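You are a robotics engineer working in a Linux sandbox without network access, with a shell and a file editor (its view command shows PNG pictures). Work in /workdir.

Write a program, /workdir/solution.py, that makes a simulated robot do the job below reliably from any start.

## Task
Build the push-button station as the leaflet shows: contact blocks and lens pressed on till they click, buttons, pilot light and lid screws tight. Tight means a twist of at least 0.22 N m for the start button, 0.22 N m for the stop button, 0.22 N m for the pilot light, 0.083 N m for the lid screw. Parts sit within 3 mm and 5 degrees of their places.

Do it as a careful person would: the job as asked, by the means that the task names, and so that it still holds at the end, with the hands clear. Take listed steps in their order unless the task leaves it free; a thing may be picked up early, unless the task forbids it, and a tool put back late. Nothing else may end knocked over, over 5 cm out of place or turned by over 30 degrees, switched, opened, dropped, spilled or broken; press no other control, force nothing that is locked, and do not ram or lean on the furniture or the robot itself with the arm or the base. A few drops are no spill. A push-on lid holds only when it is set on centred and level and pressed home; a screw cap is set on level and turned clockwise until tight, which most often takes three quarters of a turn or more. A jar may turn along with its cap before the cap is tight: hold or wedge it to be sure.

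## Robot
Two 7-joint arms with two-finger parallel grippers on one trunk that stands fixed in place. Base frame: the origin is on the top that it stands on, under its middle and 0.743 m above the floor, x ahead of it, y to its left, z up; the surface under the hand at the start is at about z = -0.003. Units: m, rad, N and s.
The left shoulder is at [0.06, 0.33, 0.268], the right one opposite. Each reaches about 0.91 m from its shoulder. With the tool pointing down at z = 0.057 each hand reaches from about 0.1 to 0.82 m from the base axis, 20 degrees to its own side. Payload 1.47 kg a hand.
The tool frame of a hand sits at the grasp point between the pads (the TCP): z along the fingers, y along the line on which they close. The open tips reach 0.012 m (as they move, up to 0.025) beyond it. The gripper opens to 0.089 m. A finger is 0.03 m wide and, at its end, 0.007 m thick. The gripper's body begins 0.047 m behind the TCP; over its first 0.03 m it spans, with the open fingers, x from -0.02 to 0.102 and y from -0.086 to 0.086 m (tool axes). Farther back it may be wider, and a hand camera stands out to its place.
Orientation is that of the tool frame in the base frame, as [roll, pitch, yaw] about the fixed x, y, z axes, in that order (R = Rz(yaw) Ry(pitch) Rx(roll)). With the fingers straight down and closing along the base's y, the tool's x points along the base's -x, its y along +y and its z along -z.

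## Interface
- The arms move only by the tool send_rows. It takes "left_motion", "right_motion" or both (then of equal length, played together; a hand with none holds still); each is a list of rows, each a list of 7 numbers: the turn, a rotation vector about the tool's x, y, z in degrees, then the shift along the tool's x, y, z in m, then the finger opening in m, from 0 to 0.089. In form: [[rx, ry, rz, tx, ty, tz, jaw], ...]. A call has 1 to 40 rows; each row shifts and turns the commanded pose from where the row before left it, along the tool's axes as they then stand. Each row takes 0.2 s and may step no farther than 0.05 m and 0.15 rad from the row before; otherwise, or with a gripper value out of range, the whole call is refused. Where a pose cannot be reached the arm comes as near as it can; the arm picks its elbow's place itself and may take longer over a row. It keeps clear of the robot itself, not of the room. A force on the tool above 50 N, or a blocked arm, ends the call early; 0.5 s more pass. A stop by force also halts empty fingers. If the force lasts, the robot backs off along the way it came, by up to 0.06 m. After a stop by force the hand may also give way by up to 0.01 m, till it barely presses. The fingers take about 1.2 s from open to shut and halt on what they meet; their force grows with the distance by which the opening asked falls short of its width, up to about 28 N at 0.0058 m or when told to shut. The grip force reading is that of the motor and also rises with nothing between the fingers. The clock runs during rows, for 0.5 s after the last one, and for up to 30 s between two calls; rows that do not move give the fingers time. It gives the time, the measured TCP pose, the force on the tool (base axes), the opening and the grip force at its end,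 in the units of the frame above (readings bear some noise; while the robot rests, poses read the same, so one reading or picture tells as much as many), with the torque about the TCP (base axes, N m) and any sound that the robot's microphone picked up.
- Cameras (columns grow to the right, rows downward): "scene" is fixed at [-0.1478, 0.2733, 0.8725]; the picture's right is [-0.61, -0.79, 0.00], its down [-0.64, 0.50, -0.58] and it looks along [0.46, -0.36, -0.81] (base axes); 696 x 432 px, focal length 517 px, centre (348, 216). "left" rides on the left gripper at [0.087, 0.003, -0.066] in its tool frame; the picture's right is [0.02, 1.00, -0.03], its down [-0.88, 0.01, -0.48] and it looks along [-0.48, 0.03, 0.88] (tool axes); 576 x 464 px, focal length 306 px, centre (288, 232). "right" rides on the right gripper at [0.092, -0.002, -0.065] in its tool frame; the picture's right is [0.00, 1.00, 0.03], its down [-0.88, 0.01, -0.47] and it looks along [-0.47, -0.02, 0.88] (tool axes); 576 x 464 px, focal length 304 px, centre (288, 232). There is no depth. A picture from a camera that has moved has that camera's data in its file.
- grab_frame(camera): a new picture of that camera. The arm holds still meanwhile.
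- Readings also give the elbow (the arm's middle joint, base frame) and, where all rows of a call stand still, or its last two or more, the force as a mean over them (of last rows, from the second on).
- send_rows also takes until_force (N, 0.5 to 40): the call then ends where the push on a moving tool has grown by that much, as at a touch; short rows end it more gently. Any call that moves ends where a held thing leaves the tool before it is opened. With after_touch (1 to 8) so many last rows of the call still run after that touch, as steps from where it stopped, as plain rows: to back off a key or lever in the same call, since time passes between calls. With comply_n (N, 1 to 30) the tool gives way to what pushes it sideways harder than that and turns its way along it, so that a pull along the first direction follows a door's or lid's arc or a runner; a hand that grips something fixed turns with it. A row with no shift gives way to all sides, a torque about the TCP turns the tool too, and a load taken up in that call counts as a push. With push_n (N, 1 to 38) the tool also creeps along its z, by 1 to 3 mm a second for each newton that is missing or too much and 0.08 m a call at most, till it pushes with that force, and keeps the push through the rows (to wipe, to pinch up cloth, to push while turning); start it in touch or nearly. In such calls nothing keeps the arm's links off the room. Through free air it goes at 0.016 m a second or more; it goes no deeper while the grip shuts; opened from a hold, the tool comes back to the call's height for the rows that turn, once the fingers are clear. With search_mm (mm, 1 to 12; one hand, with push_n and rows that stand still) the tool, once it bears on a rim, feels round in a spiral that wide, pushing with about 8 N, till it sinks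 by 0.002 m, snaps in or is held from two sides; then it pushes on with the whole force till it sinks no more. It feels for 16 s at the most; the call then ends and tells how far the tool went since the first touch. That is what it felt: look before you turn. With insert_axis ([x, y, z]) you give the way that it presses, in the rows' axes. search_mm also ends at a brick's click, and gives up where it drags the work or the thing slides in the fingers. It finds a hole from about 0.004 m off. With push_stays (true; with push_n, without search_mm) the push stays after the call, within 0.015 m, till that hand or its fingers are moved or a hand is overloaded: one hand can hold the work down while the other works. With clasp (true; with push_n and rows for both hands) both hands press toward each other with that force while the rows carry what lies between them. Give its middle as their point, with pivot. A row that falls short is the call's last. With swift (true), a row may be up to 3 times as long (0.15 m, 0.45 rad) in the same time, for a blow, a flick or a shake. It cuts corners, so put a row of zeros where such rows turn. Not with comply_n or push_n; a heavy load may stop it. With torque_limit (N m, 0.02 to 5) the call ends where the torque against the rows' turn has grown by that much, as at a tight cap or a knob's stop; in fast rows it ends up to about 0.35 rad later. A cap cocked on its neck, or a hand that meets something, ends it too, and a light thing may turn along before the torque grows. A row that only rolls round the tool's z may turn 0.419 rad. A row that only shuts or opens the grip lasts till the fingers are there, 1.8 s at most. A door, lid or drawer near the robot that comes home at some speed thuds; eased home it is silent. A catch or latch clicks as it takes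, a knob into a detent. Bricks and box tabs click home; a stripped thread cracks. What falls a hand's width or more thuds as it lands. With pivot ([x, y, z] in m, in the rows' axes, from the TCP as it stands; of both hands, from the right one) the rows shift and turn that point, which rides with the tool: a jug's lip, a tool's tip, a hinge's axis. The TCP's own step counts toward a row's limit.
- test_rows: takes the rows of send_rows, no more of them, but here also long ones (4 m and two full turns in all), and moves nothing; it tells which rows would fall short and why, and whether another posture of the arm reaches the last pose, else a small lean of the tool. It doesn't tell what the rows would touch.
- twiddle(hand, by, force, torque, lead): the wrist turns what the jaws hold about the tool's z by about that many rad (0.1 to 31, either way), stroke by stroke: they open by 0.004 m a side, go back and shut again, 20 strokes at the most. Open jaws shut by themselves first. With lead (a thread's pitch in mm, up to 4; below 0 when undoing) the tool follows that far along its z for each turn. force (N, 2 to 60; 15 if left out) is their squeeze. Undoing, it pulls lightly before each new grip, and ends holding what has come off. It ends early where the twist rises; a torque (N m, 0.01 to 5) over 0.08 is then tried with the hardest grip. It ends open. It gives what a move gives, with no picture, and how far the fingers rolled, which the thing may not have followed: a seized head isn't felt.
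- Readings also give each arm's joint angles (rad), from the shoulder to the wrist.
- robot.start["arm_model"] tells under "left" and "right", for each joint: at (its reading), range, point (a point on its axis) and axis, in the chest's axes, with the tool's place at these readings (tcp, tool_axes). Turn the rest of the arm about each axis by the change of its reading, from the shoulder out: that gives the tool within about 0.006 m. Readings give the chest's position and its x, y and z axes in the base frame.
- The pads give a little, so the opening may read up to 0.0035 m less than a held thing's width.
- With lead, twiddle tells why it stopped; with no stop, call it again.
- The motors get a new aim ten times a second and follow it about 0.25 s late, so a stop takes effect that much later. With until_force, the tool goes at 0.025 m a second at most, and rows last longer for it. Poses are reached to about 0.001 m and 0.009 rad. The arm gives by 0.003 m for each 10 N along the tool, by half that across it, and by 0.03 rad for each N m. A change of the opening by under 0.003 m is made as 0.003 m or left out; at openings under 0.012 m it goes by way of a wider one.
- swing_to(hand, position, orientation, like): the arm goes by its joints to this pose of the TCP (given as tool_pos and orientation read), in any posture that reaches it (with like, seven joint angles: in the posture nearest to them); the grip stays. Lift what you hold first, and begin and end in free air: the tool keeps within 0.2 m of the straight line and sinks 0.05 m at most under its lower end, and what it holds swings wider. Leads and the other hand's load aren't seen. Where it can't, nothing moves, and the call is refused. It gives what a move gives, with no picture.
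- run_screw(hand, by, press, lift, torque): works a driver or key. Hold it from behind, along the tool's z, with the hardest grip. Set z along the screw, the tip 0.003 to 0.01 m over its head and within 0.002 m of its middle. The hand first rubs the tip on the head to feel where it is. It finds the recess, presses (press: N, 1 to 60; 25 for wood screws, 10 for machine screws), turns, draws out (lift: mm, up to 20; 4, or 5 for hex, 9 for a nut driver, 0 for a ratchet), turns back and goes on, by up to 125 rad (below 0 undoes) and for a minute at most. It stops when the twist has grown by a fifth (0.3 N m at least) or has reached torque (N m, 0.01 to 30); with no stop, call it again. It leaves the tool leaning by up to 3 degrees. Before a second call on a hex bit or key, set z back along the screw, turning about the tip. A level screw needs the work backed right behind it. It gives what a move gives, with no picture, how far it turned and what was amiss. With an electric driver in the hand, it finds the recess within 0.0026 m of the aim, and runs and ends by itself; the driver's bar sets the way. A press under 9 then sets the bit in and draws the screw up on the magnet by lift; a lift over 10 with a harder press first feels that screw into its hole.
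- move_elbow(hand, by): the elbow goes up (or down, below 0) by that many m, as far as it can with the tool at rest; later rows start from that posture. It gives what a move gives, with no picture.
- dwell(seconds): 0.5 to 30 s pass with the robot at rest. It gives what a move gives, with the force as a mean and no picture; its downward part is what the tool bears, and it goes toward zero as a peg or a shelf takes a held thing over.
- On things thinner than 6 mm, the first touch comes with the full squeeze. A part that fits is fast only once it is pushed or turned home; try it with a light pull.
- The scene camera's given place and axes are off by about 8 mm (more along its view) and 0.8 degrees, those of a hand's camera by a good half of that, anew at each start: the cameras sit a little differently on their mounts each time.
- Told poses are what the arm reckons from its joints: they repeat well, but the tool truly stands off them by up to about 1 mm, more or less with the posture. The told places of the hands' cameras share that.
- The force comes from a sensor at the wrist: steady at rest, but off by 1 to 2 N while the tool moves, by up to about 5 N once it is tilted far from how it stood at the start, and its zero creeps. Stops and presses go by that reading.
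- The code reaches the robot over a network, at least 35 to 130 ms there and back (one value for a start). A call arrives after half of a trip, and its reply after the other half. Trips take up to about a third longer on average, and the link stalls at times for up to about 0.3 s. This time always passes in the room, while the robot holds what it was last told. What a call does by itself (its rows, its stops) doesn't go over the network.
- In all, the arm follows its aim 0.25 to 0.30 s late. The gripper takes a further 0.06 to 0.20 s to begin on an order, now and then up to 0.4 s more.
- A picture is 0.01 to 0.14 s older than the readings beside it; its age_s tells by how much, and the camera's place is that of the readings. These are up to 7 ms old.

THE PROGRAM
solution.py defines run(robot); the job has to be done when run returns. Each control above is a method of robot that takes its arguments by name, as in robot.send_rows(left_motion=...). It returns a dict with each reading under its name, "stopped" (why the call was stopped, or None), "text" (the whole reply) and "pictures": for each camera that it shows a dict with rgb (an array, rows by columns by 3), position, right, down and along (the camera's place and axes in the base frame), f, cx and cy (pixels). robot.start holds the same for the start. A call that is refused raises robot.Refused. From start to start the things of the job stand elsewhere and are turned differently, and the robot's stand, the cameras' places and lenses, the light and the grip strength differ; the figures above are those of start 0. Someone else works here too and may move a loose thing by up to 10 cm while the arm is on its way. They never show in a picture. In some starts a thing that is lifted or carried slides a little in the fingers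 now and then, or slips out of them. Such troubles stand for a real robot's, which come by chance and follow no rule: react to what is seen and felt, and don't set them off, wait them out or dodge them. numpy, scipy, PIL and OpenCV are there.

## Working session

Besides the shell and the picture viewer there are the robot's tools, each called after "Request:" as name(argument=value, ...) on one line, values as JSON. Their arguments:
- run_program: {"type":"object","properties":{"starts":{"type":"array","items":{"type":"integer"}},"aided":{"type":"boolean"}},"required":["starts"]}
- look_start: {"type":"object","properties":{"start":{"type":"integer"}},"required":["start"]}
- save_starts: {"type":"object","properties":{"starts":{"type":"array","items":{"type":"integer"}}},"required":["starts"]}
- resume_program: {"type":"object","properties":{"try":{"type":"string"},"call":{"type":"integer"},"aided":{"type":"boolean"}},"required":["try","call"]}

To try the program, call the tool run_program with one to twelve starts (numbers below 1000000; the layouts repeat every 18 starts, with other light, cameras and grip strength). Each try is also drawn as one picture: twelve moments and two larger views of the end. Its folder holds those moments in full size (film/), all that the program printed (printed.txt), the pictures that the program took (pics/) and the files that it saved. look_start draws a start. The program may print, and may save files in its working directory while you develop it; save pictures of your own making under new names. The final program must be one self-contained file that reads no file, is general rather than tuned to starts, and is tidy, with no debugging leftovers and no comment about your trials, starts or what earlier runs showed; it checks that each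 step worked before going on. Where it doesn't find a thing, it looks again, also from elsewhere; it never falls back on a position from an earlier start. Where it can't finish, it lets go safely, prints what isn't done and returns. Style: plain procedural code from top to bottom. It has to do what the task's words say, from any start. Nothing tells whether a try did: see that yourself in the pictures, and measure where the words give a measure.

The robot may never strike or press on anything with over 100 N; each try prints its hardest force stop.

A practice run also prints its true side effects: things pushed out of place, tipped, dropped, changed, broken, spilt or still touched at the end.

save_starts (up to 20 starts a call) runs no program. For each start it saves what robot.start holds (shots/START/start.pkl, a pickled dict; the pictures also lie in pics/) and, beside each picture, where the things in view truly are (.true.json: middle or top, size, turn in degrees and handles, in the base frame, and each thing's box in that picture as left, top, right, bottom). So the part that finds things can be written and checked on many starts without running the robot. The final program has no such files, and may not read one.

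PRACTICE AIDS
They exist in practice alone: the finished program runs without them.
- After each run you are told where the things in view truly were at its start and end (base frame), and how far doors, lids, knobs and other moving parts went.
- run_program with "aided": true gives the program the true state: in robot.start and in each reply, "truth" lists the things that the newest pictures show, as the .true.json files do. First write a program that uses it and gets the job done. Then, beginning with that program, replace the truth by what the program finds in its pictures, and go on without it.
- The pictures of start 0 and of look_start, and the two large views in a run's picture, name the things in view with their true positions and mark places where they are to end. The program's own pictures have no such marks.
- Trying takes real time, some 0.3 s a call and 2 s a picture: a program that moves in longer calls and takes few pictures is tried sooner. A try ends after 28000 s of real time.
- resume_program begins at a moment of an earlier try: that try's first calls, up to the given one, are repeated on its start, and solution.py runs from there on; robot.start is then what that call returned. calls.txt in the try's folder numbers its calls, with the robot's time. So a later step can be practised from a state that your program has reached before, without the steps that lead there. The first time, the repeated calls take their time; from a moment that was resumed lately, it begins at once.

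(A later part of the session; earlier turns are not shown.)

```bash
cd /workdir && cat src/p6_handle.py
```

```text
# ---------------------------------------------------------------- choosing grips
# A grip holds the tool's pose in the part's frame. A floor is a plane in that frame, as an upward
# way and a height, that the fingertips must stay above.

def floor_under(body):
    """The floor that a body rests on."""
    return body["R"][2], (body["shape"]["cloud"] @ body["R"][2]).min() * S["scale"] + 0.9 * MM


def grips(kind, floors):
    """The grips that cover most of a face of the part and keep the fingertips above the floors."""
    found, scale, ups = [], S["scale"], np.array([up for up, _ in floors])
    turning, offsets = (ups @ ups[0]).min() < 0.7, {"block": (0, -4, 4), "grommet": (-4, -2, 2, 4)}.get(family(kind), (0,))
    for axis, width, half, foot, top in grip_faces(kind, ups[0]):
        if np.abs(ups @ axis).max() > 0.45:
            continue
        centre = vec(*S["shapes"][kind]["middle"][:2], (foot + top) / 2 * MM) * scale
        face = lattice([np.cross(axis, EZ), EZ], [half, (top - foot) / 2], 0.7) * MM * scale
        width, down = width * MM * scale, -unit(ups[-1] - axis * (axis @ ups[-1]))
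        for lean in range(-80, 81, 8) if turning else (0, -12, 12, -22, 22, -31, 31, -40, 40):
            ahead = turn(axis, lean) @ down
            if (ups @ ahead).max() > -0.12:
                continue
            side, slides = np.cross(axis, ahead), np.arange(-14, 14.1) * MM
            depths = np.full(len(slides), (face @ ahead).max() + 5 * MM)
            for up, height in floors:
                spare = (centre + np.outer(slides, side)) @ up - height - 15.7 * MM * abs(side @ up)
                depths = np.minimum(depths, (spare - (width / 2 + 7 * MM) * abs(axis @ up)) / -(ahead @ up))
            cover = np.minimum(14.6 * MM - np.abs(face @ side - slides[:, None]), depths[:, None] - MM - face @ ahead)
            cover = np.clip(cover / (2 * MM), 0, 1).mean(1)
            best = np.argmax(cover * (1 - 8 * np.abs(slides)))
            for k in {int(np.clip(best + offset, 0, len(slides) - 1)) for offset in offsets}:
                if cover[k] > (0.08 if turning and family(kind) != "plate" else 0.0005):
                    p = centre + side * slides[k] + ahead * (depths[k] - pad_tip(width) - MM)
                    cost = 0.6 * (1 - cover[k]) + 0.03 * abs(k - best) + (0 if turning else 0.04 * abs(lean))
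                    found += [{"p": p, "R": np.c_[sign * side, sign * axis, ahead], "width": width, "cost": cost}
                              for sign in (1, -1)]
    return found


def fitting_grips(kind, floors):
    """The grips with which a part can go into its seat: from straight above, but for what is picked up lying."""
    return [grip for grip in grips(kind, floors) if kind in ("screw", "driver")
            or grip["R"][2, 2] < -0.999 and (family(kind) != "plate" or abs(grip["R"][1, 1]) > 0.9)]


def pinch(points, middle_x, tip):
    """What pads at this place would hold of the points, all in tool axes: its middle, its width and a cost."""
    depth = np.minimum(14.6 * MM - np.abs(points[:, 0] - middle_x), tip - MM - points[:, 2])
    held = depth > 0.5 * MM
    if held.sum() < 2:
        return 0, 0, np.inf
    low, high = points[held, 1].min(), points[held, 1].max()
    sides = [held & (np.abs(points[:, 1] - end) < MM) for end in (low, high)]
    (one, two), bite = (points[side, ::2].mean(0) for side in sides), min(depth[side].max() for side in sides)
    skew = norm(one - two) / (high - low + MM)
    taper = np.ptp(points[depth > -2.5 * MM, 1]) - (high - low)
    cost = 3 * skew + 400 * taper + 50 * norm(one + two) + 3 * MM / bite
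    firm = skew < 0.4 and taper < 2.4 * MM and high - low < 0.07 and bite > 1.5 * MM
    return (low + high) / 2, high - low, cost if firm else np.inf


def rough_grips(part):
    """Grips from all sides and at all leans that will do for carrying the part, as it lies, into the open."""
    centre, found = middle(part), []
    points = to_world(part, part["shape"]["cloud"]) - centre
    square = heading(min(part["R"].T, key=lambda axis: abs(axis[2])))
    for azimuth in range(0, 180, 15):
        for lean in (0, -12, 12, -22, 22, -31, 31, -42, 42, -55, 55):
            R = pointing_down(square + azimuth, lean)
            for height in max(S["table"] - centre[2], points[:, 2].min() - MM) + np.array([0.8, 6, 11]) * MM:
                slides = np.arange(-33, 34, 3) * MM
                tips = (height - slides * R[2, 0] + 15.7 * MM * abs(R[2, 0])) / R[2, 2]
                across, width, cost = np.array([pinch(points @ R, *place) for place in zip(slides, tips)]).T
                usable = np.flatnonzero(cost < 4)
                for k in {cost.argmin(), usable[0], usable[-1]} if len(usable) else ():
                    p = centre + R @ vec(slides[k], across[k], tips[k] - pad_tip(width[k]) - MM)
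                    found += [{"p": (p - part["t"]) @ part["R"], "R": part["R"].T @ R * [sign, sign, 1], "width": width[k],
                               "cost": cost[k] + 0.02 * abs(lean), "rough": True} for sign in (1, -1)]
    return found


def grip_pose(body, grip):
    return body["t"] + body["R"] @ grip["p"], body["R"] @ grip["R"]


def lifting_postures(hand, poses):
    """Postures and their costs for poses from which the hand also has to rise."""
    q, cost = postures(hand, poses)
    p, R = forward(hand, q)[:2]
    return q, np.where(inverse(hand, p + 0.065 * EZ, R, q, 6)[1] < 0.5 * MM, cost, np.inf)


def grip_costs(hand, choices, bodies, cloud):
    """Per grip and body: what reach and lack of room cost; infinite where it cannot be done."""
    poses = [grip_pose(body, grip) + (grip["width"] + 4 * MM,) for grip in choices for body in bodies]
    cost = np.array([0 if norm(p - 0.25 * R[:, 2] - shoulder(hand)) < 0.74 and over_table(p, R, jaw) > 6 * MM else np.inf
                     for p, R, jaw in poses], float)
    live = np.flatnonzero(cost == 0)
    for k, q, effort in zip(live, *lifting_postures(hand, [poses[k] for k in live])) if len(live) else ():
        (p, R, jaw), room = poses[k], 0
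        if np.isfinite(effort):
            near = cloud[np.abs(cloud[:, :2] - (p - 0.1 * R[:, 2])[:2]).max(1) < 0.22]
            points = spine(hand, q)
            apart = self_clearance(hand, points)
            room = min(clearance(p, R, jaw, near), clearance(p + 0.04 * EZ, R, jaw, near), arm_clearance(points, cloud[::4]), apart)
            effort += 70 * max(0.06 - apart, 0)
        cost[k] = effort + 1.5 * (1 - min(room / 0.015, 1)) ** 2 + 0.002 / room if room > 0.4 * MM else np.inf
        cost[k] += sum(1 + 1.5 * (np.sum(R * R0) > 2.9) for side, p0, R0 in S["avoid"] if side == hand and norm(p - p0) < 0.02)
    return cost.reshape(len(choices), len(bodies)) + [body.get("cost", 0) for body in bodies]


def carries(bodies, goals, choices, cloud):
    """For each body the cheapest carry to one of the goals: its cost, hand, grip and goal."""
    plans = [(np.inf, None, None, None)] * len(bodies)
    few, many = (bodies, goals) if len(bodies) <= len(goals) else (goals, bodies)
    for hand in HANDS if choices and few else ():
        first = grip_costs(hand, choices, few, cloud) + [[grip["cost"] + 0.4 * (hand != S["working"])] for grip in choices]
        kept = np.argsort(first.min(1))[:min(np.isfinite(first).any(1).sum(), max(200 // len(many), 8))]
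        for k, second in zip(kept, grip_costs(hand, [choices[k] for k in kept], many, cloud)):
            take, put = (first[k], second) if few is bodies else (second, first[k])
            plans = [min(plan, (cost + put.min(), hand, choices[k], goals[put.argmin()]), key=lambda plan: plan[0])
                     for plan, cost in zip(plans, take)]
    return plans


def free_room(part):
    """Per cell, the distance from all that stands on the table but the part."""
    return cv2.distanceTransform(np.uint8(~S["taken"] & (footprints(placed([part])) == 0)), cv2.DIST_L2, 5) * CELL


def stagings(part, way, hands):
    """Poses on clear places, well within reach of these hands, in which the part could be set down."""
    room, points = free_room(part), cell_points(S["table"])
    score = 10 * np.minimum(room, 0.1) - 0.5 * norm(points - middle(part)) - 0.5 * norm(points - S["base"]["t"])
    for hand in hands:
        score -= 8 * np.maximum(np.abs(norm(points[..., :2] - shoulder(hand)[:2]) - 0.42) - 0.12, 0)
    score[(room < 0.012 + norm(np.ptp(part["shape"]["cloud"], axis=0)) / 2)
          | (points @ S["wall"][0] > S["wall"][1] - 0.18) | (points[..., 0] < 0.15)] = -np.inf
    bodies = []
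    while len(bodies) < 24 + 12 * min(part.get("setbacks", 0), 2) and np.isfinite(score.max()):
        spot = points.reshape(-1, 3)[score.argmax()]
        score[norm(points - spot) < 0.08] = -np.inf
        bodies += [resting(part["kind"], turn(EZ, yaw) @ way, spot) for yaw in range(0, 360, 30)]
    return bodies


def route(part):
    """The ways of resting that the part has to go through, from the last one back to its own."""
    kind = part["kind"]
    way = max(resting_ways(kind), key=lambda way: way[2] @ part["R"][2])
    if way[2, 2] > 0.9 or kind in ("screw", "driver"):
        return [way]
    halfway = turn(EX, 80) if family(kind) == "plate" else min(resting_ways(kind), key=lambda way: abs(way[2, 2]))
    return [np.eye(3), way] if way[2, 2] > -0.5 else [np.eye(3), halfway, way]


def next_carry(part, goals, floor):
    """The next carry of the part: to a goal if a grip allows it, else to a place with better grips."""
    kind, cloud, ways, allowed = part["kind"], obstacles([part]), route(part), fitting_grips
    hands = {nearest_hand(goals[0]["t"]), nearest_hand(part["t"])}
    if norm((goals[0]["t"] - shoulder(nearest_hand(part["t"])))[:2]) < 0.58 and not part.get("setbacks"):
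        hands = {nearest_hand(part["t"])}
    for way in ways:
        if way is ways[-1]:
            direct = carries([part], goals, allowed(kind, [floor_under(part), floor]), cloud)[0]
            if direct[0] < min((goal.get("cost", 0) for goal in goals), default=0) + 4.5:
                return direct
        bodies = stagings(part, way, hands)
        below = floor_under(resting(kind, way, EZ))
        costs = [plan[0] + 2 for plan in carries(bodies, goals, allowed(kind, [below, floor]), cloud)]
        goals = [{**body, "cost": cost} for body, cost in zip(bodies, costs) if cost < min(min(costs) + 2, 99)]
        floor, allowed = below, grips
    return min(direct, carries([part], goals, grips(kind, [floor_under(part), floor]), cloud)[0], key=lambda plan: plan[0])


# ---------------------------------------------------------------- taking and setting down

def in_sight_of(part):
    """The other parts that may hide some of this one."""
    return [other for other in S["parts"] if other is not part and other["t"] is not None
            and not (other["kind"] == "lid" and S["base"]["kind"] == "box")
            and norm(middle(other) - middle(part)) < (0.2 if is_large(other["kind"]) or is_large(part["kind"]) else 0.07)]


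def seat_pose(part, over=0.0, yaw=0.0, aside=(0, 0)):
    """The part as it would stand in its seat, or so many mm over and beside it."""
    return {"kind": part["kind"], "shape": part["shape"], "R": S["base"]["R"] @ turn(EZ, yaw),
            "t": to_world(S["base"], (part["seat"] + [*aside, over]) * MM)}


def follow_base():
    for part in S["parts"]:
        if part.get("seated") and S["base"]["t"] is not None:
            part.update(seat_pose(part))


def whole_shape(part):
    """The part's shape together with all that shows of the parts seated on it."""
    seated = [other for other in S["parts"] if part is S["base"] and other.get("seated") and (part["kind"] == "base" or other["seat"][2] > 40)]
    return join([part["shape"]["piece"]] + [moved(other["shape"]["piece"], other["seat"]) for other in seated])


def rival_pose(part, fit, views):
    """A pose that suits the views clearly better than the fit, had the part been pushed or taken the wrong way round."""
    others = [other for other in in_sight_of(part) if not (part is S["base"] and other.get("seated"))]
    if not is_large(part["kind"]):
        rival = settled(search(part["kind"], part["R"], middle(part), views, 0.016, others), views, others)
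    elif fit["mark"] < 0.56:
        fit = {**fit, "shape": whole_shape(part)}
        rival = tracked(fit, views, others)
    else:
        return None
    return {"t": rival["t"], "R": rival["R"]} if rival["mark"] > judge(fit, views, others) + 0.06 else None


def refit(part, views):
    """Fits a part on the table afresh; it has to lie about where it did, and the same way round."""
    former, fit = dict(part), settled(part, views, in_sight_of(part))
    rival = rival_pose(part, fit, views)
    if rival:
        part.update(rival)
        follow_base()
        fit = settled(part, views, in_sight_of(part))
    yaw = rotvec(fit["R"] @ former["R"].T)[2]
    part.update({**fit, "R": spin(EZ * yaw) @ former["R"]} if convincing(fit) else former)
    follow_base()
    if not convincing(fit):
        lose(part, "is not where it was")
    need(norm(middle(part) - middle(former)) < 0.015 and abs(yaw) < 0.25, f"the {part['kind']} lies otherwise than it seemed to")


def fit_in_hand(hand, part, view):
    """Fits the held part afresh. But for the screwdriver, its distance from the camera is left alone unless it has slid."""
    p, R = tool(hand)
    ray = unit(np.cross(np.cross(R[:, 1], middle(part) - view["c"]), R[:, 1]))
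    frame = np.c_[np.cross(R[:, 1], ray), R[:, 1], ray]
    slides = [{**part, "t": part["t"] - drop * MM * EZ} for drop in np.arange(-12, 12, 0.25)]
    if part is S["driver"]:
        fits = [refine(body, [view], (3 * MM, 1.5 * MM, 3 * MM, 0.02, 0.1, 0.005), (), frame, (6, 4, 3, 2, 2, 1)) for body in slides[::8]]
        fit = max(fits, key=lambda fit: judge(fit, [view]) - 4 * norm(fit["t"] - part["t"]))
    else:
        slid = max(slides[40:], key=lambda body: judge(body, [view]))
        fit, other = (refine(body, [view], (MM, 0.3 * MM, 0.02 * MM, 0.005, 0.02, 0.005), (), frame, reaches)
                      for body, reaches in ((part, (3, 2, 2, 1)), (slid, (2, 2, 1))))
        if norm(slid["t"] - part["t"]) > 1.4 * MM and judge(other, [view]) > judge(fit, [view]) - 0.01:
            fit = other
    hold(hand, part, (fit["t"] - p) @ R, R.T @ fit["R"])


def tool_for(part, goal):
    """The tool pose that brings the held part to the goal."""
    offset, axes = part["in hand"]
    R = goal["R"] @ axes.T
    return goal["t"] - R @ offset, R


def descend(hand, p, R, before=3 * MM, beyond=3 * MM, force=4.0):
    """Goes down to the pose and a little beyond, the last bit slowly; tells whether it touched."""
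    reply = move(hand, p + EZ * before, R, step=0.01, until_force=force + 3)
    if not reply["stopped"]:
        reply = move(hand, p - EZ * beyond, R, step=MM, until_force=force)
    return bool(reply["stopped"])


def rise(hand, height):
    return move(hand, aim(hand)[0] + EZ * height, step=0.02)


def grasp(hand, part, grip):
    """Shuts the fingers on the part and notes how it sits between them."""
    if abs(set_jaw(hand, 0) + MM - grip["width"]) > (0.6 * grip["width"] if "rough" in grip else 3 * MM):
        lose(part, "is not between the fingers")
    p, R = tool(hand)
    offset = (part["t"] - p) @ R
    offset[1] = -(grip["p"] @ grip["R"])[1]
    part.update({"from": {"t": part["t"], "R": part["R"]}, "width": reading(hand, "width")})
    hold(hand, part, offset, grip["R"].T)


def pick(hand, part, grip):
    p, R = grip_pose(part, grip)
    width, room = grip["width"], clearance(p, R, grip["width"], obstacles([part]))
    jaw = width + 2 * np.clip(room - 1.5 * MM, 2 * MM, 6 * MM)
    S["avoid"].append((hand, p, R))
    travel(hand, p + 0.065 * EZ, R)
    set_jaw(hand, jaw)
    refit(part, [snap(hand)])
    p, R = grip_pose(part, grip)
    move(hand, p + 0.045 * EZ, R)
    growth, thin = (pad_tip(jaw) - pad_tip(width)) * R[2, 2], family(part["kind"]) in ("plate", "screw")
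    if descend(hand, p, R, growth + 3 * MM, thin * (growth + 3.5 * MM)):
        move(hand, vec(*p[:2], tool(hand)[0][2] + growth + 0.7 * MM), R)
        part["t"] = part["t"] + EZ * thin * np.clip(tool(hand)[0][2] - p[2], -2 * MM, 1.5 * MM)
    elif thin:
        move(hand, p, R)
    need(norm(tool(hand)[0] - p) < 3.5 * MM, f"the fingers did not get to the {part['kind']}")
    grasp(hand, part, grip)
    need(not rise(hand, 0.05)["stopped"], f"the {part['kind']} did not come free")
    S["avoid"].pop()


def loosen(hand, gap=4 * MM):
    set_jaw(hand, reading(hand, "width") + 2 * gap + 1.5 * MM)


def let_go(hand, part, gap=4 * MM):
    del part["held"]
    loosen(hand, gap)


def set_down(hand, part, goal):
    """Lowers the held part onto the table; after setbacks an early touch counts as the table too."""
    p, R = tool_for(part, goal)
    S["avoid"].append((hand, p, R))
    travel(hand, p + 0.04 * EZ, R)
    fit_in_hand(hand, part, snap(hand))
    descend(hand, *tool_for(part, goal), beyond=4 * MM)
    short = norm(middle(part) - middle({**part, **goal}))
    need(short < 8 * MM * (1 + S["in a row"]), f"something is in the way of the {part['kind']}")
    let_go(hand, part)
    part.update(t=vec(*part["t"][:2], goal["t"][2]), R=goal["R"])
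    follow_base()
    rise(hand, 0.06)
    S["avoid"].pop()
    if short > 6 * MM or angle_between(part["R"][2], route(part)[-1][2]) > 5:
        lose(part, "may have tipped as it was set down")
    refit(part, [snap(hand)])


def put_back(hand, part):
    """Sets the held part down where it was taken from or, failing that, on a clear place."""
    (offset, axes), former = part["in hand"], {**part, **part["from"], "cost": -1}
    goals = [former] + stagings(part, former["R"], [hand])
    grip = {"p": -offset @ axes, "R": axes.T, "width": part["width"]}
    set_down(hand, part, goals[grip_costs(hand, [grip], goals, obstacles([part])).argmin()])


def take(part, plan):
    """Picks the part up as planned; gives the hand and the goal."""
    cost, hand, grip, goal = plan
    need(np.isfinite(cost), f"there is no grip for the {part['kind']}")
    level = S["table"]
    work_with(hand)
    pick(hand, part, grip)
    return hand, {**goal, "t": goal["t"] + EZ * (S["table"] - level)}


def carry_out(part, plan):
    hand, goal = take(part, plan)
    set_down(hand, part, goal)


def clearing(part):
    """The cheapest carry of the part into the open, after a close look at what stands round it."""
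    hand = nearest_hand(part["t"])
    views = close_ups(hand, middle(part), 0.2, (14, 28, 0, -10), 4)
    for view in views:
        carve(view)
    if views:
        refit(part, views)
    map_fixtures()
    return carries([part], stagings(part, part["R"], [hand]), rough_grips(part), obstacles([part]))[0]


def uncover(part, cramped):
    """Sets aside a part that lies on this one or, if it is cramped, close beside it."""
    for other in sorted(placed([part, S["base"], S["driver"]]), key=lambda other: norm(middle(other) - middle(part))):
        shared = np.sum(cv2.dilate(footprints([part]), disc(12 * cramped)) & footprints([other]))
        if shared > 6 and not other.get("seated") and (cramped or middle(other)[2] > middle(part)[2] + MM):
            return carry_out(other, clearing(other))


def fetch(part, goals, floor):
    """Gets the part into a hand with a grip that suits one of the goals; gives the hand and that goal's turn."""
    uncover(part, False)
    for k in range(6):
        plan = next_carry(part, goals, (EZ, floor * MM * S["scale"]))
        if plan[0] > 11 and k < 2:
            easier = clearing(part)
            plan = easier if easier[0] + 5 < plan[0] else plan
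        if not np.isfinite(plan[0]):
            uncover(part, True)
        hand, goal = take(part, plan)
        if "yaw" in goal:
            return hand, goal["yaw"]
        set_down(hand, part, goal)
    raise RuntimeError(f"no grip of the {part['kind']} suits its seat")
```

```bash
cd /workdir && sed -n 1,290p src/p7_task.py
```

```text
# ---------------------------------------------------------------- seating parts

def over_seat(part, body=None):
    """How far the part stands from its seat, in mm along the base's axes."""
    return to_body(S["base"], (body or part)["t"]) / MM - part["seat"]


def look_at_station(hand, part, goal):
    """Brings the held part to the goal and fits both it and the station afresh."""
    travel(hand, *tool_for(part, goal))
    view = snap(hand)
    fit_in_hand(hand, part, view)
    refit(S["base"], [view])


def lower_in(hand, part, yaw):
    """Sets the held part into its seat as far as a light push takes it; where it catches, it taps around."""
    rim, rest, limit = FITS[family(part["kind"])][:3]
    taps, scatter = {"grommet": (24, (0.2, 0.36)), "screw": (15, 0.5)}.get(family(part["kind"]), (9, 0.5))
    S["avoid"].append((hand, *tool_for(part, seat_pose(part, 0, yaw))))
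    lookout = seat_pose(part, max(42, 60 - part["seat"][2]), yaw)
    if part["kind"] == "lid":
        sides = [seat_pose(part, 50, yaw, (0, y)) for y in (-95, 95)]
        poses, cloud = [tool_for(part, side) for side in sides], obstacles(coarse=True)
        lookout = sides[np.argmin(postures(hand, poses)[1] - [100 * path_clearance(hand, [p], [R], cloud) for p, R in poses])]
    for k in range(taps):
        if k % 3 == 0:
            look_at_station(hand, part, lookout)
            move(hand, *tool_for(part, seat_pose(part, max(rim + 11, 26), yaw)))
        descend(hand, *tool_for(part, seat_pose(part, rest, yaw, spiral(k) * scatter)), (rim - rest + 2.5) * MM, 2.5 * MM)
        if over_seat(part)[2] < limit:
            return S["avoid"].pop()
        rise(hand, max(rim + 3 - over_seat(part)[2], 3) * MM)
    raise RuntimeError(f"the {part['kind']} did not go in")


def ease_off(hand):
    hold_still(hand, 6, push_n=float(max(1.0, 1.5 + S["unloaded"][hand][2])))


def press(hand):
    """Pushes firmly along the fingers and eases off; tells whether something clicked."""
    for force in (30, 38):
        if "snap" not in S["heard"]:
            hold_still(hand, 6, push_n=force)
    ease_off(hand)
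    return "snap" in S["heard"]


def grips_from_above(height, width, azimuths):
    """Grips along a part's axis, with the fingertips at this height on it."""
    return [{"p": EZ * (height + pad_tip(width) + MM), "R": pointing_down(azimuth), "width": width, "cost": 0}
            for azimuth in azimuths]


def reach_over(hand, part, grip, jaw):
    """Takes the empty hand over a seated part, looks at the station and gives the grip's pose."""
    p, R = grip_pose(part, grip)
    travel(hand, p + 0.06 * EZ, R)
    set_jaw(hand, jaw)
    refit(S["base"], [snap(hand)])
    p, R = grip_pose(part, grip)
    move(hand, p + 0.03 * EZ, R)
    return p, R


def press_home(part):
    """Presses a seated block or lens with the fingertips till it clicks."""
    height, width, step = (15, 0.0, 30) if part["kind"] == "lens" else (33, 0.014, 180)
    choices = grips_from_above((height + 4) * MM * S["scale"], width, range(0, 360, step))
    cost, hand, grip, _ = carries([part], [part], choices, obstacles([part]))[0]
    need(np.isfinite(cost), f"the {part['kind']} is out of reach")
    S["heard"] = ""
    descend(hand, *reach_over(hand, part, grip, width), beyond=8 * MM)
    clicked = press(hand)
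    sunk = grip_pose(part, grip)[0][2] - tool(hand)[0][2]
    rise(hand, 0.05)
    need(clicked or sunk > 3 * MM, f"the {part['kind']} did not click")
    part["fast"] = True


def in_seat(part, body):
    """Whether the body stands as the part does in its seat."""
    limit, _, symmetry = FITS[family(part["kind"])][2:]
    off, R = over_seat(part, body), S["base"]["R"].T @ body["R"]
    askew = 0 if is_round(part["kind"]) else abs((heading(R[:, 0]) + symmetry / 2) % symmetry - symmetry / 2)
    return norm(off[:2]) < 2.5 and off[2] < limit + 0.5 and max(askew, angle_between(R[:, 2], EZ)) < 5


def sits_well(part, views):
    """Whether the views show the part in its seat."""
    others, fits = in_sight_of(part), []
    for body in (seat_pose(part, over) for over in {0, min(FITS[family(part["kind"])][1], 4)}):
        body["t"] += best_shift(body, views, lattice([EX, EY], [2 * MM] * 2, 0.5 * MM), 1.5, others)[0]
        fits.append(refine(body, views, (2 * MM, 2 * MM, MM, 0.02, 0.02, 0.03), others))
    fit = max(fits, key=lambda fit: judge(fit, views, others))
    return judge(fit, views, others) > 0.22 and in_seat(part, fit)


def confirm_seat(hand, part):
    """Looks at the seated part from where the hand is and, in doubt, from all round."""
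    part.update(seat_pose(part), seated=True)
    base, lid = S["base"], part["kind"] == "lid"
    station = {**base, "kind": "box", "shape": S["shapes"]["box"]} if lid else base
    for distance in (0.2, 0.26) if lid else (0, 0.16, 0.22):
        views = close_ups(hand, middle(part), distance) if distance else [snap(hand)]
        fit = settled(station, views, [] if lid else in_sight_of(base))
        if convincing(fit):
            base.update(t=fit["t"], R=turn(EZ, heading(fit["R"][:, 0])))
            follow_base()
            if sits_well(part, views):
                return base.update(kind=station["kind"], shape=station["shape"])
    refit(base, views)
    lose(part, "does not sit in its place")


def install(part):
    """Fetches the part and puts it into its seat."""
    look_for(part)
    kind = family(part["kind"])
    floor, symmetry = FITS[kind][3:]
    if "fast" in part and in_seat(part, part):
        return part.update(seat_pose(part), seated=True)
    hand, yaw = fetch(part, [{**seat_pose(part, 8 * (kind == "screw"), yaw), "yaw": yaw} for yaw in range(0, 360, symmetry)], floor)
    S["heard"] = ""
    lower_in(hand, part, yaw)
    part["fast"] = press(hand) if kind in ("block", "lens") else kind not in ("button", "screw")
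    let_go(hand, part, 2.5 * MM)
    if kind == "button":
        part.update(seat_pose(part), seated=True)
        roll(hand, np.degrees(-wrist_roll(hand)) - 150)
        run_down(hand, 300, 2)
        loosen(hand, 3 * MM)
    rise(hand, 0.06)
    confirm_seat(hand, part)


# ---------------------------------------------------------------- holding the station

def awkwardness(places, axis, tall):
    """How badly a station on these places, with its length along the axis, suits two hands.
    The one that has no screwdriver will hold it from its end, and that wrist needs room from its own shoulder."""
    crowding = sum(np.maximum(0.15 - tall[cell_of(places + end * axis)], 0) for end in (0.09, -0.09))
    for handle, end in itertools.product(S["handles"][:1], (0.3, -0.3)):
        wrist = places + end * axis - shoulder(other_hand(nearest_hand(handle)))
        crowding = crowding + 0.8 * np.maximum(0.23 - norm(wrist[..., :2]), 0)
    return norm((places - 0.3 * EX)[..., :2] / [0.1, 0.08]) ** 2 + 5 * axis[0] ** 2 + 100 * crowding


def place_station():
    """Moves the base between the arms if that gives the hands clearly more room."""
    base, places = S["base"], lattice([EX, EY], [0.16, 0.2], 0.01) + 0.32 * EX
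    clear = np.ones(MAP_SIZE[::-1], np.uint8)
    clear[cell_of(S["fixtures"][S["fixtures"][:, 2] > S["table"] + 0.065])] = 0
    tall, room = cv2.distanceTransform(clear, cv2.DIST_L2, 5) * CELL, free_room(base)
    outline = np.vstack([lattice([EX, EY], [0.1, 0.03], 0.0099), lattice([EX, EY], [0.015, 0.043], 0.014)]) * S["scale"]
    now, goals = awkwardness(base["t"], base["R"][:, 0], tall), []
    for R in (turn(EZ, yaw) for yaw in range(0, 360, 10)):
        cost = awkwardness(places, R[:, 0], tall)
        cost[room[cell_of(places[:, None] + outline @ R.T)].min(1) < 0.018] = np.inf
        if cost.min() < 0.7 * now - 1:
            goals.append({**resting("base", R, places[cost.argmin()]), "cost": cost.min()})
    if goals:
        carry_out(base, carries([base], goals, grips("base", [floor_under(base)]), obstacles([base]))[0])


def arm_cloud(hand, q, jaw):
    """Points on the gripper and the forearm in this posture."""
    p, R = (value[0] for value in forward(hand, q[None])[:2])
    halves = np.vstack([np.stack(np.meshgrid(*[np.linspace(a, b, int((b - a) / 0.015) + 2) for a, b in ends.T]), -1).reshape(-1, 3)
                        for ends in gripper_boxes(jaw)])
    balls = spine(hand, q)[:6, None] + 0.06 * unit(lattice(np.eye(3), [2] * 3, 1))
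    return np.vstack([np.vstack([halves, halves * [1, -1, 1]]) @ R.T + p, balls.reshape(-1, 3)])


def braces(hand, cloud):
    """The ways in which this hand can hold the station by one of its ends."""
    width, found = 58.2 * MM * S["scale"], []
    for end in (-1, 1):
        for lean, height in ((-25, 32), (-35, 37), (-45, 44), (-53, 51), (68, 40), (78, 40)):
            R = pointing_down(90 + 90 * end * np.sign(lean), lean)
            grip = {"p": vec(86 * end, 0, height) * MM * S["scale"] - R[:, 2] * pad_tip(width), "R": R, "width": width + 0.014}
            cost = grip_costs(hand, [grip], [S["base"]], cloud)[0, 0] + abs(lean) / 60
            if np.isfinite(cost):
                pose = grip_pose(S["base"], grip)
                q = postures(hand, [pose])[0][0]
                kept = bool(S["brace"]) and S["brace"]["hand"] == hand and np.allclose(S["brace"]["p"], grip["p"])
                found.append({**grip, "hand": hand, "pose": pose, "cost": cost - 2 * kept, "kept": kept,
                              "cloud": arm_cloud(hand, q, width), "spine": spine(hand, q)[:13]})
    return found


def brace(jobs, bodies=()):
    """Holds the station, clear of the bodies, for one of the jobs: a hand and the pose from which it turns.
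    Gives the job's number."""
    cloud, plans = obstacles([S["base"]], held=False), []
    around = np.vstack([cloud] + [to_world(body, body["shape"]["cloud"]) for body in bodies])
    options = {hand: braces(other_hand(hand), around) for hand in {hand for hand, _ in jobs}}
    for number, (hand, (p, R)) in enumerate(jobs):
        poses = [(p, R @ turn(EZ, angle)) for angle in (0, 45, 90)]
        qs, costs = lifting_postures(hand, poses)
        if np.isfinite(costs).all() and np.ptp(qs, axis=0).max() < 2 and min(clearance(p, R, 0.045, cloud) for p, R in poses) > 5 * MM:
            spines = [spine(hand, q) for q in qs]
            for option in options[hand]:
                room = min(min(clearance(p, R, 0.045, option["cloud"]), arm_clearance(points, option["cloud"]),
                               self_clearance(hand, points, option["spine"])) for points, (p, R) in zip(spines, poses))
                crossed = (option["pose"][0] - p) @ unit(shoulder(hand) - shoulder(option["hand"])) > 0.03
                plans += [(costs.max() + option["cost"] + 0.045 / room + 2 * crossed, number, option)] if room > 4 * MM else []
    need(plans, "the station cannot be held")
    _, number, option = min(plans, key=lambda plan: plan[0])
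    if not option["kept"]:
        take_hold(option["hand"], option)
    return number


def take_hold(hand, grip):
    release()
    p, R = grip_pose(S["base"], grip)
    S["avoid"].append((hand, p, R))
    travel(hand, p + 0.06 * EZ, R)
    set_jaw(hand, grip["width"] + 4 * MM)
    refit(S["base"], [snap(hand)])
    S["brace"], S["resting"][hand] = grip, grip["spine"]
    need(not move(hand, *grip_pose(S["base"], grip), step=0.01, until_force=8)["stopped"], "the holding hand met something")
    need(abs(set_jaw(hand, 0) - 57 * MM * S["scale"]) < 4 * MM, "the holding hand missed the station")
    S["avoid"].pop()


def release():
    """Lets go of the station and clears the holding hand away."""
    if S["brace"]:
        hand = S["brace"]["hand"]
        park(other_hand(hand))
        work_with(hand)
        S["brace"] = None
        loosen(hand, 8 * MM)
        rise(hand, 0.06)


# ---------------------------------------------------------------- tightening

def wrist_roll(hand):
    """The last joint's angle, counted the way that tightens."""
    arm = S["arm"][hand]
    return reading(hand, "joint angles")[6] * np.sign(arm["axis"][6] @ arm["R"][:, 2])


def roll(hand, degrees, step=23.0, rest=0, **options):
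    count = int(abs(degrees) // step) + 1
    p, R = aim(hand)
    S["aim"][hand] = p, R @ turn(EZ, degrees)
    jaw = S["jaw"][hand]
    return send(hand, [[0, 0, degrees / count, 0, 0, 0, jaw]] * count + [[0] * 6 + [jaw]] * rest, **options)


def run_down(hand, span, strokes):
    """Turns the button between the fingers, with a light push, till it resists; keeps hold."""
    place, start = tool(hand)[0], wrist_roll(hand)
    for stroke in range(strokes):
        if stroke:
            loosen(hand, 3 * MM)
            roll(hand, np.degrees(start - wrist_roll(hand)))
        set_jaw(hand, 0)
        move(hand, place - 3 * MM * EZ)
        stopped = roll(hand, span, 12, torque_limit=0.08)["stopped"]
        place[2] = tool(hand)[0][2]
        move(hand, place)
        if stopped:
            break


def wring(hand, torque, span):
    """Turns on in small steps till the twist reaches the torque; gives the greatest twist felt."""
    twist = greatest = 0.0
    while greatest < torque and span > 0:
        step = 2.5 if twist > 0.6 * torque else 4.0
        roll(hand, step, rest=3)
        twist = reading(hand, "wrist_torque")[2] - S["untwisted"]
        greatest, span = max(greatest, twist), span - step
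    return greatest


def tighten_button(part):
    width, _, foot = grip_faces(part["kind"], EZ)[0][1:4]
    width, hands = width * MM * S["scale"], [hand for hand in HANDS for _ in range(12)]
    choices = grips_from_above(max(foot - 1, 19) * MM * S["scale"], width, range(0, 360, 30)) * 2
    number = brace([(hand, grip_pose(part, grip)) for hand, grip in zip(hands, choices)])
    hand = hands[number]
```

```bash
cd /workdir && sed -n 290,550p src/p7_task.py; cat dev/hooks_log.py dev/hooks_task.py dev/full.py
```

```text
    hand = hands[number]
    p, R = reach_over(hand, part, choices[number], width + 9 * MM)
    need(not descend(hand, p, R, beyond=0), f"the fingers did not get to the {part['kind']}")
    start = wrist_roll(hand)
    need(abs(set_jaw(hand, 0) + MM - width) < 3 * MM, f"the fingers missed the {part['kind']}")
    run_down(hand, 85, 16)
    for _ in range(3):
        loosen(hand, 3 * MM)
        roll(hand, np.degrees(start - wrist_roll(hand)))
        set_jaw(hand, 0)
        twist = wring(hand, 0.31, 80)
        roll(hand, -np.degrees(0.06 * twist))
        if twist > 0.26:
            break
    loosen(hand, 3 * MM)
    rise(hand, 0.06)
    need(twist > 0.26, f"the {part['kind']} did not get tight")
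    part["fast"] = True


def spot_driver(places):
    """Looks for the screwdriver in its stand at these places; tells whether it is there."""
    for place in places[:2]:
        foot = vec(*place[:2], S["table"])
        views = close_ups(nearest_hand(foot), foot + 0.15 * EZ, 0.22, (-28, -14, 0))
        stand = [{"shape": join([box(-18, 18, -18, 18, -9, 70)]), "R": np.eye(3), "t": foot}]
        fits = [refine({**S["driver"], "R": turn(EZ, yaw), "t": foot + 7 * MM * EZ}, views, LOOSE, stand,
                       reaches=(16, 12, 8, 6, 4, 3, 2, 2)) for yaw in range(0, 180, 45)]
        fit = max(fits, key=lambda fit: judge(fit, views, stand))
        if judge(fit, views, stand) > 0.35:
            S["stand"], S["handles"] = {"t": fit["t"], "R": fit["R"]}, [middle(fit)]
            S["driver"].update(S["stand"])
            map_fixtures()
            return True
    return False


def find_driver():
    """Makes sure that the screwdriver stands in its stand, and where."""
    driver = S["driver"]
    if spot_driver(S["handles"]):
        return
    if "from" in driver:
        look_for(driver)
        goals = [{**S["stand"], "R": S["stand"]["R"] @ turn(EZ, yaw), "yaw": yaw} for yaw in range(0, 360, 20)]
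        hand, yaw = fetch(driver, goals, 90)
        stow_driver(hand, goals[yaw // 20])
    else:
        S["handles"] = handle_places(sweep(0.04))
    need(spot_driver(S["handles"]), "the screwdriver was not found")


def over_stand(hand, goal, pose):
    """The tool's pose once it has drawn the screwdriver out of the stand; it leans if the arm is too short."""
    level = np.cross(goal["t"] - shoulder(hand), EZ)
    tip = goal["t"] + goal["R"][:, 2] * 0.082 * S["scale"]
    poses = [(tip + turn(level, lean) @ (pose[0] - goal["t"]), turn(level, lean) @ pose[1]) for lean in range(8)]
    return poses[np.argmin(postures(hand, poses)[1] + 0.15 * np.arange(8))]


def take_driver(hand):
    """Draws the screwdriver out of its stand, held from behind."""
    driver = S["driver"]
    work_with(hand)
    choices = grips_from_above(0.141 * S["scale"], 30.3 * MM * S["scale"], range(0, 360, 90))
    poses, cloud = [grip_pose(driver, grip) for grip in choices], obstacles([driver])
    costs = postures(hand, poses)[1] + [k % 2 if clearance(*pose, 0.06, cloud) > 5 * MM else np.inf for k, pose in enumerate(poses)]
    need(np.isfinite(costs.min()), "the screwdriver is out of reach")
    over = over_stand(hand, driver, poses[costs.argmin()])
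    travel(hand, *over)
    set_jaw(hand, 0.06)
    move(hand, *poses[costs.argmin()], step=4 * MM, until_force=5)
    need(norm(tool(hand)[0] - poses[costs.argmin()][0]) < 5 * MM, "the fingers did not get to the screwdriver")
    grasp(hand, driver, choices[costs.argmin()])
    need(not move(hand, *over, step=0.012)["stopped"], "the screwdriver did not come free")


def stow_driver(hand, goal):
    """Sets the held screwdriver upright into the hole of its stand."""
    driver, upright = S["driver"], turn(EZ, heading(goal["R"][:, 0]))
    goals = [{"t": goal["t"] + vec(*spiral(k), 0) * 1.3 * MM, "R": upright} for k in range(30)]
    travel(hand, *over_stand(hand, goals[0], tool_for(driver, goals[0])))
    fit_in_hand(hand, driver, snap(hand))
    for goal in goals:
        p, R = tool_for(driver, goal)
        over = over_stand(hand, goal, (p, R))
        move(hand, *over)
        move(hand, p - 3 * MM * EZ, R, step=4 * MM, until_force=6)
        if norm(tool(hand)[0] - p) < 0.02:
            let_go(hand, driver, 0.012)
            del driver["from"]
            return move(hand, *over, step=0.015)
    raise RuntimeError("the screwdriver did not go into its stand")


def brace_for(hand, screw):
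    """Holds the station so that this hand can work the screwdriver on the screw; gives the tool's azimuth for that."""
    driver, azimuths = S["driver"], range(0, 360, 20)
    driver["seat"] = screw["seat"] + 19.6 * EZ
    standing = seat_pose(driver)
    return azimuths[brace([(hand, (to_world(standing, 0.165 * EZ), pointing_down(azimuth))) for azimuth in azimuths], [standing])]


def tap(hand, yaw, aside):
    """Lifts the screwdriver's tip and sets it down so far beside the screw's axis; gives where it came to rest."""
    p, R = tool_for(S["driver"], seat_pose(S["driver"], 5.5, yaw, aside))
    rise(hand, p[2] - aim(hand)[0][2])
    move(hand, p, R)
    move(hand, p - 0.013 * EZ, R, step=0.8 * MM, until_force=2.5)
    return over_seat(S["driver"])


def find_recess(hand, yaw):
    """Looks at the screw and taps about on its head till the tip sinks in; gives where it rests."""
    look_at_station(hand, S["driver"], seat_pose(S["driver"], 20, yaw))
    top, misses = tap(hand, yaw, (0, -2.7))[2], 0
    while misses < 18:
        tip = tap(hand, yaw, 0.9 * spiral(misses))
        top, misses = max(top, tip[2]), (misses + 1) * (tip[2] < top + 0.7)
        if 1.3 < top - tip[2] < 3.45:
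            return tip
    raise RuntimeError("the screwdriver did not find a screw's recess")


def quarter_turns(hand, yaw, tip):
    """Turns the screw a few times, as long as the tip falls back into the recess; tells whether it got tight."""
    for _ in range(7):
        rise(hand, -4 * MM)
        if move(hand, *tool_for(S["driver"], seat_pose(S["driver"], tip[2] - 4, yaw - 90, tip[:2])), torque_limit=0.06)["stopped"]:
            rise(hand, -6 * MM)
            if wring(hand, 0.135, 36) > 0.11 and over_seat(S["driver"])[2] < -1:
                return True
        depth, tip = over_seat(S["driver"])[2], tap(hand, yaw, tip[:2])
        if not -0.8 < tip[2] - depth < 1.5:
            break
    return False


def drive(hand, screw):
    """Runs a screw in till it is tight, while the other hand holds the station."""
    yaw = brace_for(hand, screw) - heading(tool_for(S["driver"], S["base"])[1][:, 0])
    screw["fast"] = any(quarter_turns(hand, yaw, find_recess(hand, yaw)) for _ in range(9))
    rise(hand, 0.03)
    need(screw["fast"], "a screw did not get tight")


def tighten_screws(screws):
    """Fetches the screwdriver, drives the far screw and then the near one, and puts it back."""
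    find_driver()
    hand = nearest_hand(S["driver"]["t"])
    screws = sorted((screw for screw in screws if not screw["fast"]), key=lambda screw: -norm(screw["t"] - shoulder(hand)))
    if screws:
        brace_for(hand, screws[0])
        take_driver(hand)
        for screw in screws:
            drive(hand, screw)
        stow_driver(hand, S["driver"]["from"])


# ---------------------------------------------------------------- the job

def back_off():
    """After a setback: puts back what the working hand holds and takes both hands into free air."""
    hand = S["working"]
    held = [part for part in S["parts"] if "held" in part]
    if not S["brace"] or S["brace"]["hand"] != hand:
        if not held and S["jaw"][hand] == 0:
            loosen(hand)
        move(hand, tool(hand)[0] + 0.05 * EZ * (tool(hand)[0][2] < 0.3), step=0.01)
    for part in held:
        if part is S["driver"] and part["from"]["R"][2, 2] > 0.9:
            stow_driver(hand, part["from"])
        else:
            put_back(hand, part)
    release()


def lay_down():
    """Lowers what a hand still holds till it touches, and lets go."""
    for part in S["parts"]:
        if "held" in part:
            hand = part.pop("held")
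            move(hand, vec(*tool(hand)[0][:2], S["table"]), step=5 * MM, until_force=4)
            loosen(hand)
            rise(hand, 0.1)


def find_station():
    """Looks for the base together with all that is seated on it."""
    base, former = S["base"], dict(S["base"])
    S["shapes"][base["kind"]], base["t"] = whole_shape(base), None
    try:
        look_near(base, base["hint"])
        look_for(base)
    finally:
        base["shape"] = S["shapes"][base["kind"]] = former["shape"]
        base["t"] = former["t"] if base["t"] is None else base["t"]
    del base["hint"]
    follow_base()


def attempt(action, *arguments):
    """Tries the action; after a setback it says why, backs off and gives False."""
    try:
        if S["shaken"]:
            back_off()
        S["shaken"] = False
        if "hint" in S["base"]:
            find_station()
        for part in S["parts"]:
            if "hint" in part:
                look_near(part, part.pop("hint"))
        action(*arguments)
    except (RuntimeError, S["robot"].Refused) as setback:
        print("Setback:", setback)
        S["shaken"] = True
    S["in a row"] = (S["in a row"] + 1) * S["shaken"]
    return not S["shaken"]


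def see_to(action, parts, state):
    """Works through the parts till each has reached the state."""
    for _ in range(5):
        for part in parts:
            for _ in range(2):
                if not part.get(state) and not attempt(action, part):
                    part["setbacks"] = part.get("setbacks", 0) + 1
                    need(S["in a row"] < 14, "nothing works any more")
    need(all(part.get(state) for part in parts), "a step failed again and again")


def build():
    survey()
    for parts in S["steps"]:
        kind = family(parts[0]["kind"])
        if kind in ("block", "grommet", "lid"):
            attempt(place_station) or attempt(place_station)
        see_to(install, parts, "seated")
        if kind == "screw":
            need(any(attempt(tighten_screws, parts) for _ in range(8)), "the screwdriver's work failed again and again")
        else:
            see_to(tighten_button if kind == "button" else press_home, parts, "fast")
        release()


def run(robot):
    begin(robot)
    try:
        build()
    except (RuntimeError, robot.Refused) as reason:
        print("Stopped:", reason)
    if not any(attempt(park, S["working"]) for _ in range(3)):
        lay_down()
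    undone = [part["kind"] for part in S["parts"][1:-1] if not (part.get("seated") and part["fast"])]
    print("Not done: " + ", ".join(undone) if undone else "The station is built.")

import pickle, time
_LOG=globals().get('_LOG') or open('log.txt','w')
def log(*a): _LOG.write(' '.join(map(str,a))+'\n'); _LOG.flush()
_T0=time.time(); _command=command; _N=[0]
def command(control, **kw):
    t=time.time(); _N[0]+=1
    try: r=_command(control, **kw)
    except S['robot'].Refused as e:
        _N[0]-=1; log('-',control,'REFUSED',str(e)[:40],mm(kw.get('position',0)),np.round(kw.get('like',0),2).tolist()); raise
    except RuntimeError as e:
        r=S['last']; log(_N[0],control,'LOST',r['stopped'],r.get('heard'),[(mm(r[h+'_tool_pos']),r[h+'_width']) for h in HANDS]); raise
    h=kw.get('hand') or ('left' if 'left_motion' in kw else 'right')
    opt={k:(np.round(v,3).tolist() if not isinstance(v,str) else v) for k,v in kw.items() if 'motion' not in k and k not in('hand','like','orientation')}
    extra=[l for l in r['text'].split('\n') if not l.startswith(('clock','left_','right_','chest','left joints allow','right joints allow','stops so far'))]
    extra=[l.replace('the force on the tool changed by as much as was asked','TOUCH').replace("; the commanded pose now lies on the row's line, as far along as the tool got",'') for l in extra]
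    log(_N[0],'%.1f/%.0f'%(r['clock'],time.time()-_T0),control,h[0],len(kw.get(h+'_motion',[])),opt,np.round(np.array(r[h+'_tool_pos'])*1000,1).tolist(),'F',r[h+'_force'],'T',r[h+'_wrist_torque'],'w',r[h+'_width'],'g',r[h+'_grasp_force'],'q',np.round(r[h+'_joint angles'],2).tolist(),*extra)
    return r
_snap=snap
class _Cam:
    def __init__(s,r): s.r=r
    def grab_frame(s,camera):
        _N[0]+=1; r=s.r.grab_frame(camera=camera)
        if 'truth' in r: pickle.dump(r['truth'],open('t%04d.pkl'%_N[0],'wb')); _TR[:]=r['truth']
        pickle.dump((r['pictures'][camera],camera,tool(camera),float(reading(camera,'width'))),open('v%04d.pkl'%_N[0],'wb')); log(_N[0],'snap',camera,'%.0f'%(time.time()-_T0))
        return r
def snap(hand):
    r=S['robot']; S['robot']=_Cam(r)
    try: return _snap(hand)
    finally: S['robot']=r

import sys as _sys
class _P(pickle.Pickler):
    def persistent_id(self,o):
        if isinstance(o,dict):
            for k,v in S['shapes'].items():
                if v is o: return k
class _U(pickle.Unpickler):
    def persistent_load(self,k): return S['shapes'][k]
def checkpoint(name):
    import gzip
    d={k:v for k,v in S.items() if k not in ('robot','shapes','last')}
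    d['N']=_N[0]; d['last']={k:v for k,v in S['last'].items() if k!='pictures'}
    with gzip.open('ck_%s.gz'%name,'wb',1) as f: _P(f).dump(d)
    log('CHECKPOINT',_N[0])
def restore(robot,path):
    import gzip
    S['shapes']=S.get('shapes') or kit_shapes(); d=_U(gzip.open(path,'rb')).load(); _N[0]=d.pop('N'); S.pop('stand',None); S.update(d); S['robot']=robot; S['aim']={}
    if robot: S['last']={**S['last'],**robot.start}
def mm(v): return np.round(np.asarray(v)*1000,1).tolist()
def show_parts():
    log('scale',S['scale'],'table',S['table'],'wall',heading(S['wall'][0]),S['wall'][1],{h:mm(S['mount'][h]) for h in HANDS})
    for p in S['parts']: log(' ',p['kind'],None if p['t'] is None else (mm(middle(p)),round(heading(p['R'][:,1])-90),round(angle_between(p['R'][:,2],EZ)),round(p.get('mark',0),2)))
def note(*a): log('   #',*a)
_TR=[]
def truth(name): return [(t['centre'],t['yaw'],t['tilt']) for t in _TR if name in t['name']]

def _wrap(name,before=None,after=None):
    f=globals()[name]
    def g(*a,**k):
        st=before(*a,**k) if before else None; t=time.process_time()
        r=f(*a,**k)
        if after: after(r,st,time.process_time()-t,*a,**k)
        return r
    g.__name__=name; globals()[name]=g
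def _deg(R): return np.degrees(rotvec(R)).round(1).tolist()
_print=print
def print(*a): _print('[%d]'%_N[0],*a); log('!!',*a)
_wrap('convincing',after=lambda r,st,t,fit: r or note('UNCONVINCING',fit['kind'],round(fit['mark'],2)))
_wrap('refit',lambda p,v:dict(p),lambda r,st,t,p,v:note('refit',p['kind'],mm(p['t']-st['t']),_deg(p['R']@st['R'].T)[2],round(p['mark'],2)))
_wrap('fit_in_hand',lambda h,p,v:dict(p),lambda r,st,t,h,p,v:note('inhand',p['kind'],mm((middle(p)-middle(st))@tool(h)[1]),_deg(p['in hand'][1]@st['in hand'][1].T),round(judge(p,[v]),2)))
_wrap('next_carry',after=lambda r,st,t,p,*a:note('plancpu %.1f'%t))
_wrap('take',lambda p,pl,*a:note('take',p['kind'],round(pl[0],2),*([pl[1],mm(middle(p)),'grip',mm(pl[2]['p']),'w',mm(pl[2]['width']),'lean',round(angle_between(grip_pose(p,pl[2])[1][:,2],-EZ)),round(angle_between(grip_pose(pl[3],pl[2])[1][:,2],-EZ)),'to',pl[3].get('yaw',mm(pl[3]['t']))] if pl[1] else [])))
_wrap('over_seat',after=lambda r,st,t,p,b=None:note('over',p['kind'],r.round(1).tolist(),'seen' if b else ''))
def _sw(r,st,t,p,v): note('sits',p['kind'],bool(r),len(v),round(judge(refine(seat_pose(p,0 if p['kind']!='screw' else 4),v,(2*MM,2*MM,MM,.02,.02,.03),in_sight_of(p)),v,in_sight_of(p)),2))
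_wrap('sits_well',after=_sw)
_wrap('inspect',after=lambda r,st,t,k,pl,*a:r and note('inspect',k,mm(pl),round(r['mark'],2),*([mm(middle(r)),r['R'][2].round(2).tolist()] if 't' in r else []),'cpu %.1f'%t))
_wrap('brace',after=lambda r,st,t,j,*a:note('brace',S['brace']['hand'],mm(S['brace']['p']),round(S['brace']['cost'],2),r,'cpu %.1f'%t))
_wrap('wring',after=lambda r,st,t,*a:note('wring',round(r,3)))
_wrap('survey',after=lambda *a:(show_parts(),pickle.dump(S['robot'].start,open('start.pkl','wb'))))
def _att(action,*a):
    if action.__name__!='calibrate': checkpoint(str(_N[0]))
    log('==',action.__name__,a[0]['kind'] if a and isinstance(a[0],dict) else '','cpu %.0f'%time.process_time())
_wrap('attempt',_att)

def _guard(f):
    def g(robot):
        try: f(robot)
        except Exception:
            import traceback; log(traceback.format_exc()); _print('CRASH')
    return g
run=_guard(run)
class _Abort(Exception): pass
_LIM={'set':6,'time':4500}; _SB=[0]
def _chk(*a):
    if time.time()-_T0>_LIM['time']: raise _Abort('time')
    if _SB[0]>=_LIM['set']: raise _Abort('setbacks')
def _cnt(r,*a): _SB[0]+=(not r)
_wrap('attempt',_chk,_cnt); _wrap('snap',lambda *a: time.time()-_T0>_LIM['time']+200 and _chk())
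def _tb(r,st,t,h,p):
    note('TRUE',[(x['name'][:12],mm(x['centre']),x['yaw'],x['tilt']) for x in _TR if 'box base' in x['name'] or norm(np.array(x['centre'])-middle(p))<0.008])
_wrap('confirm_seat',after=_tb)
_LIM.update(set=10,time=9000)
```

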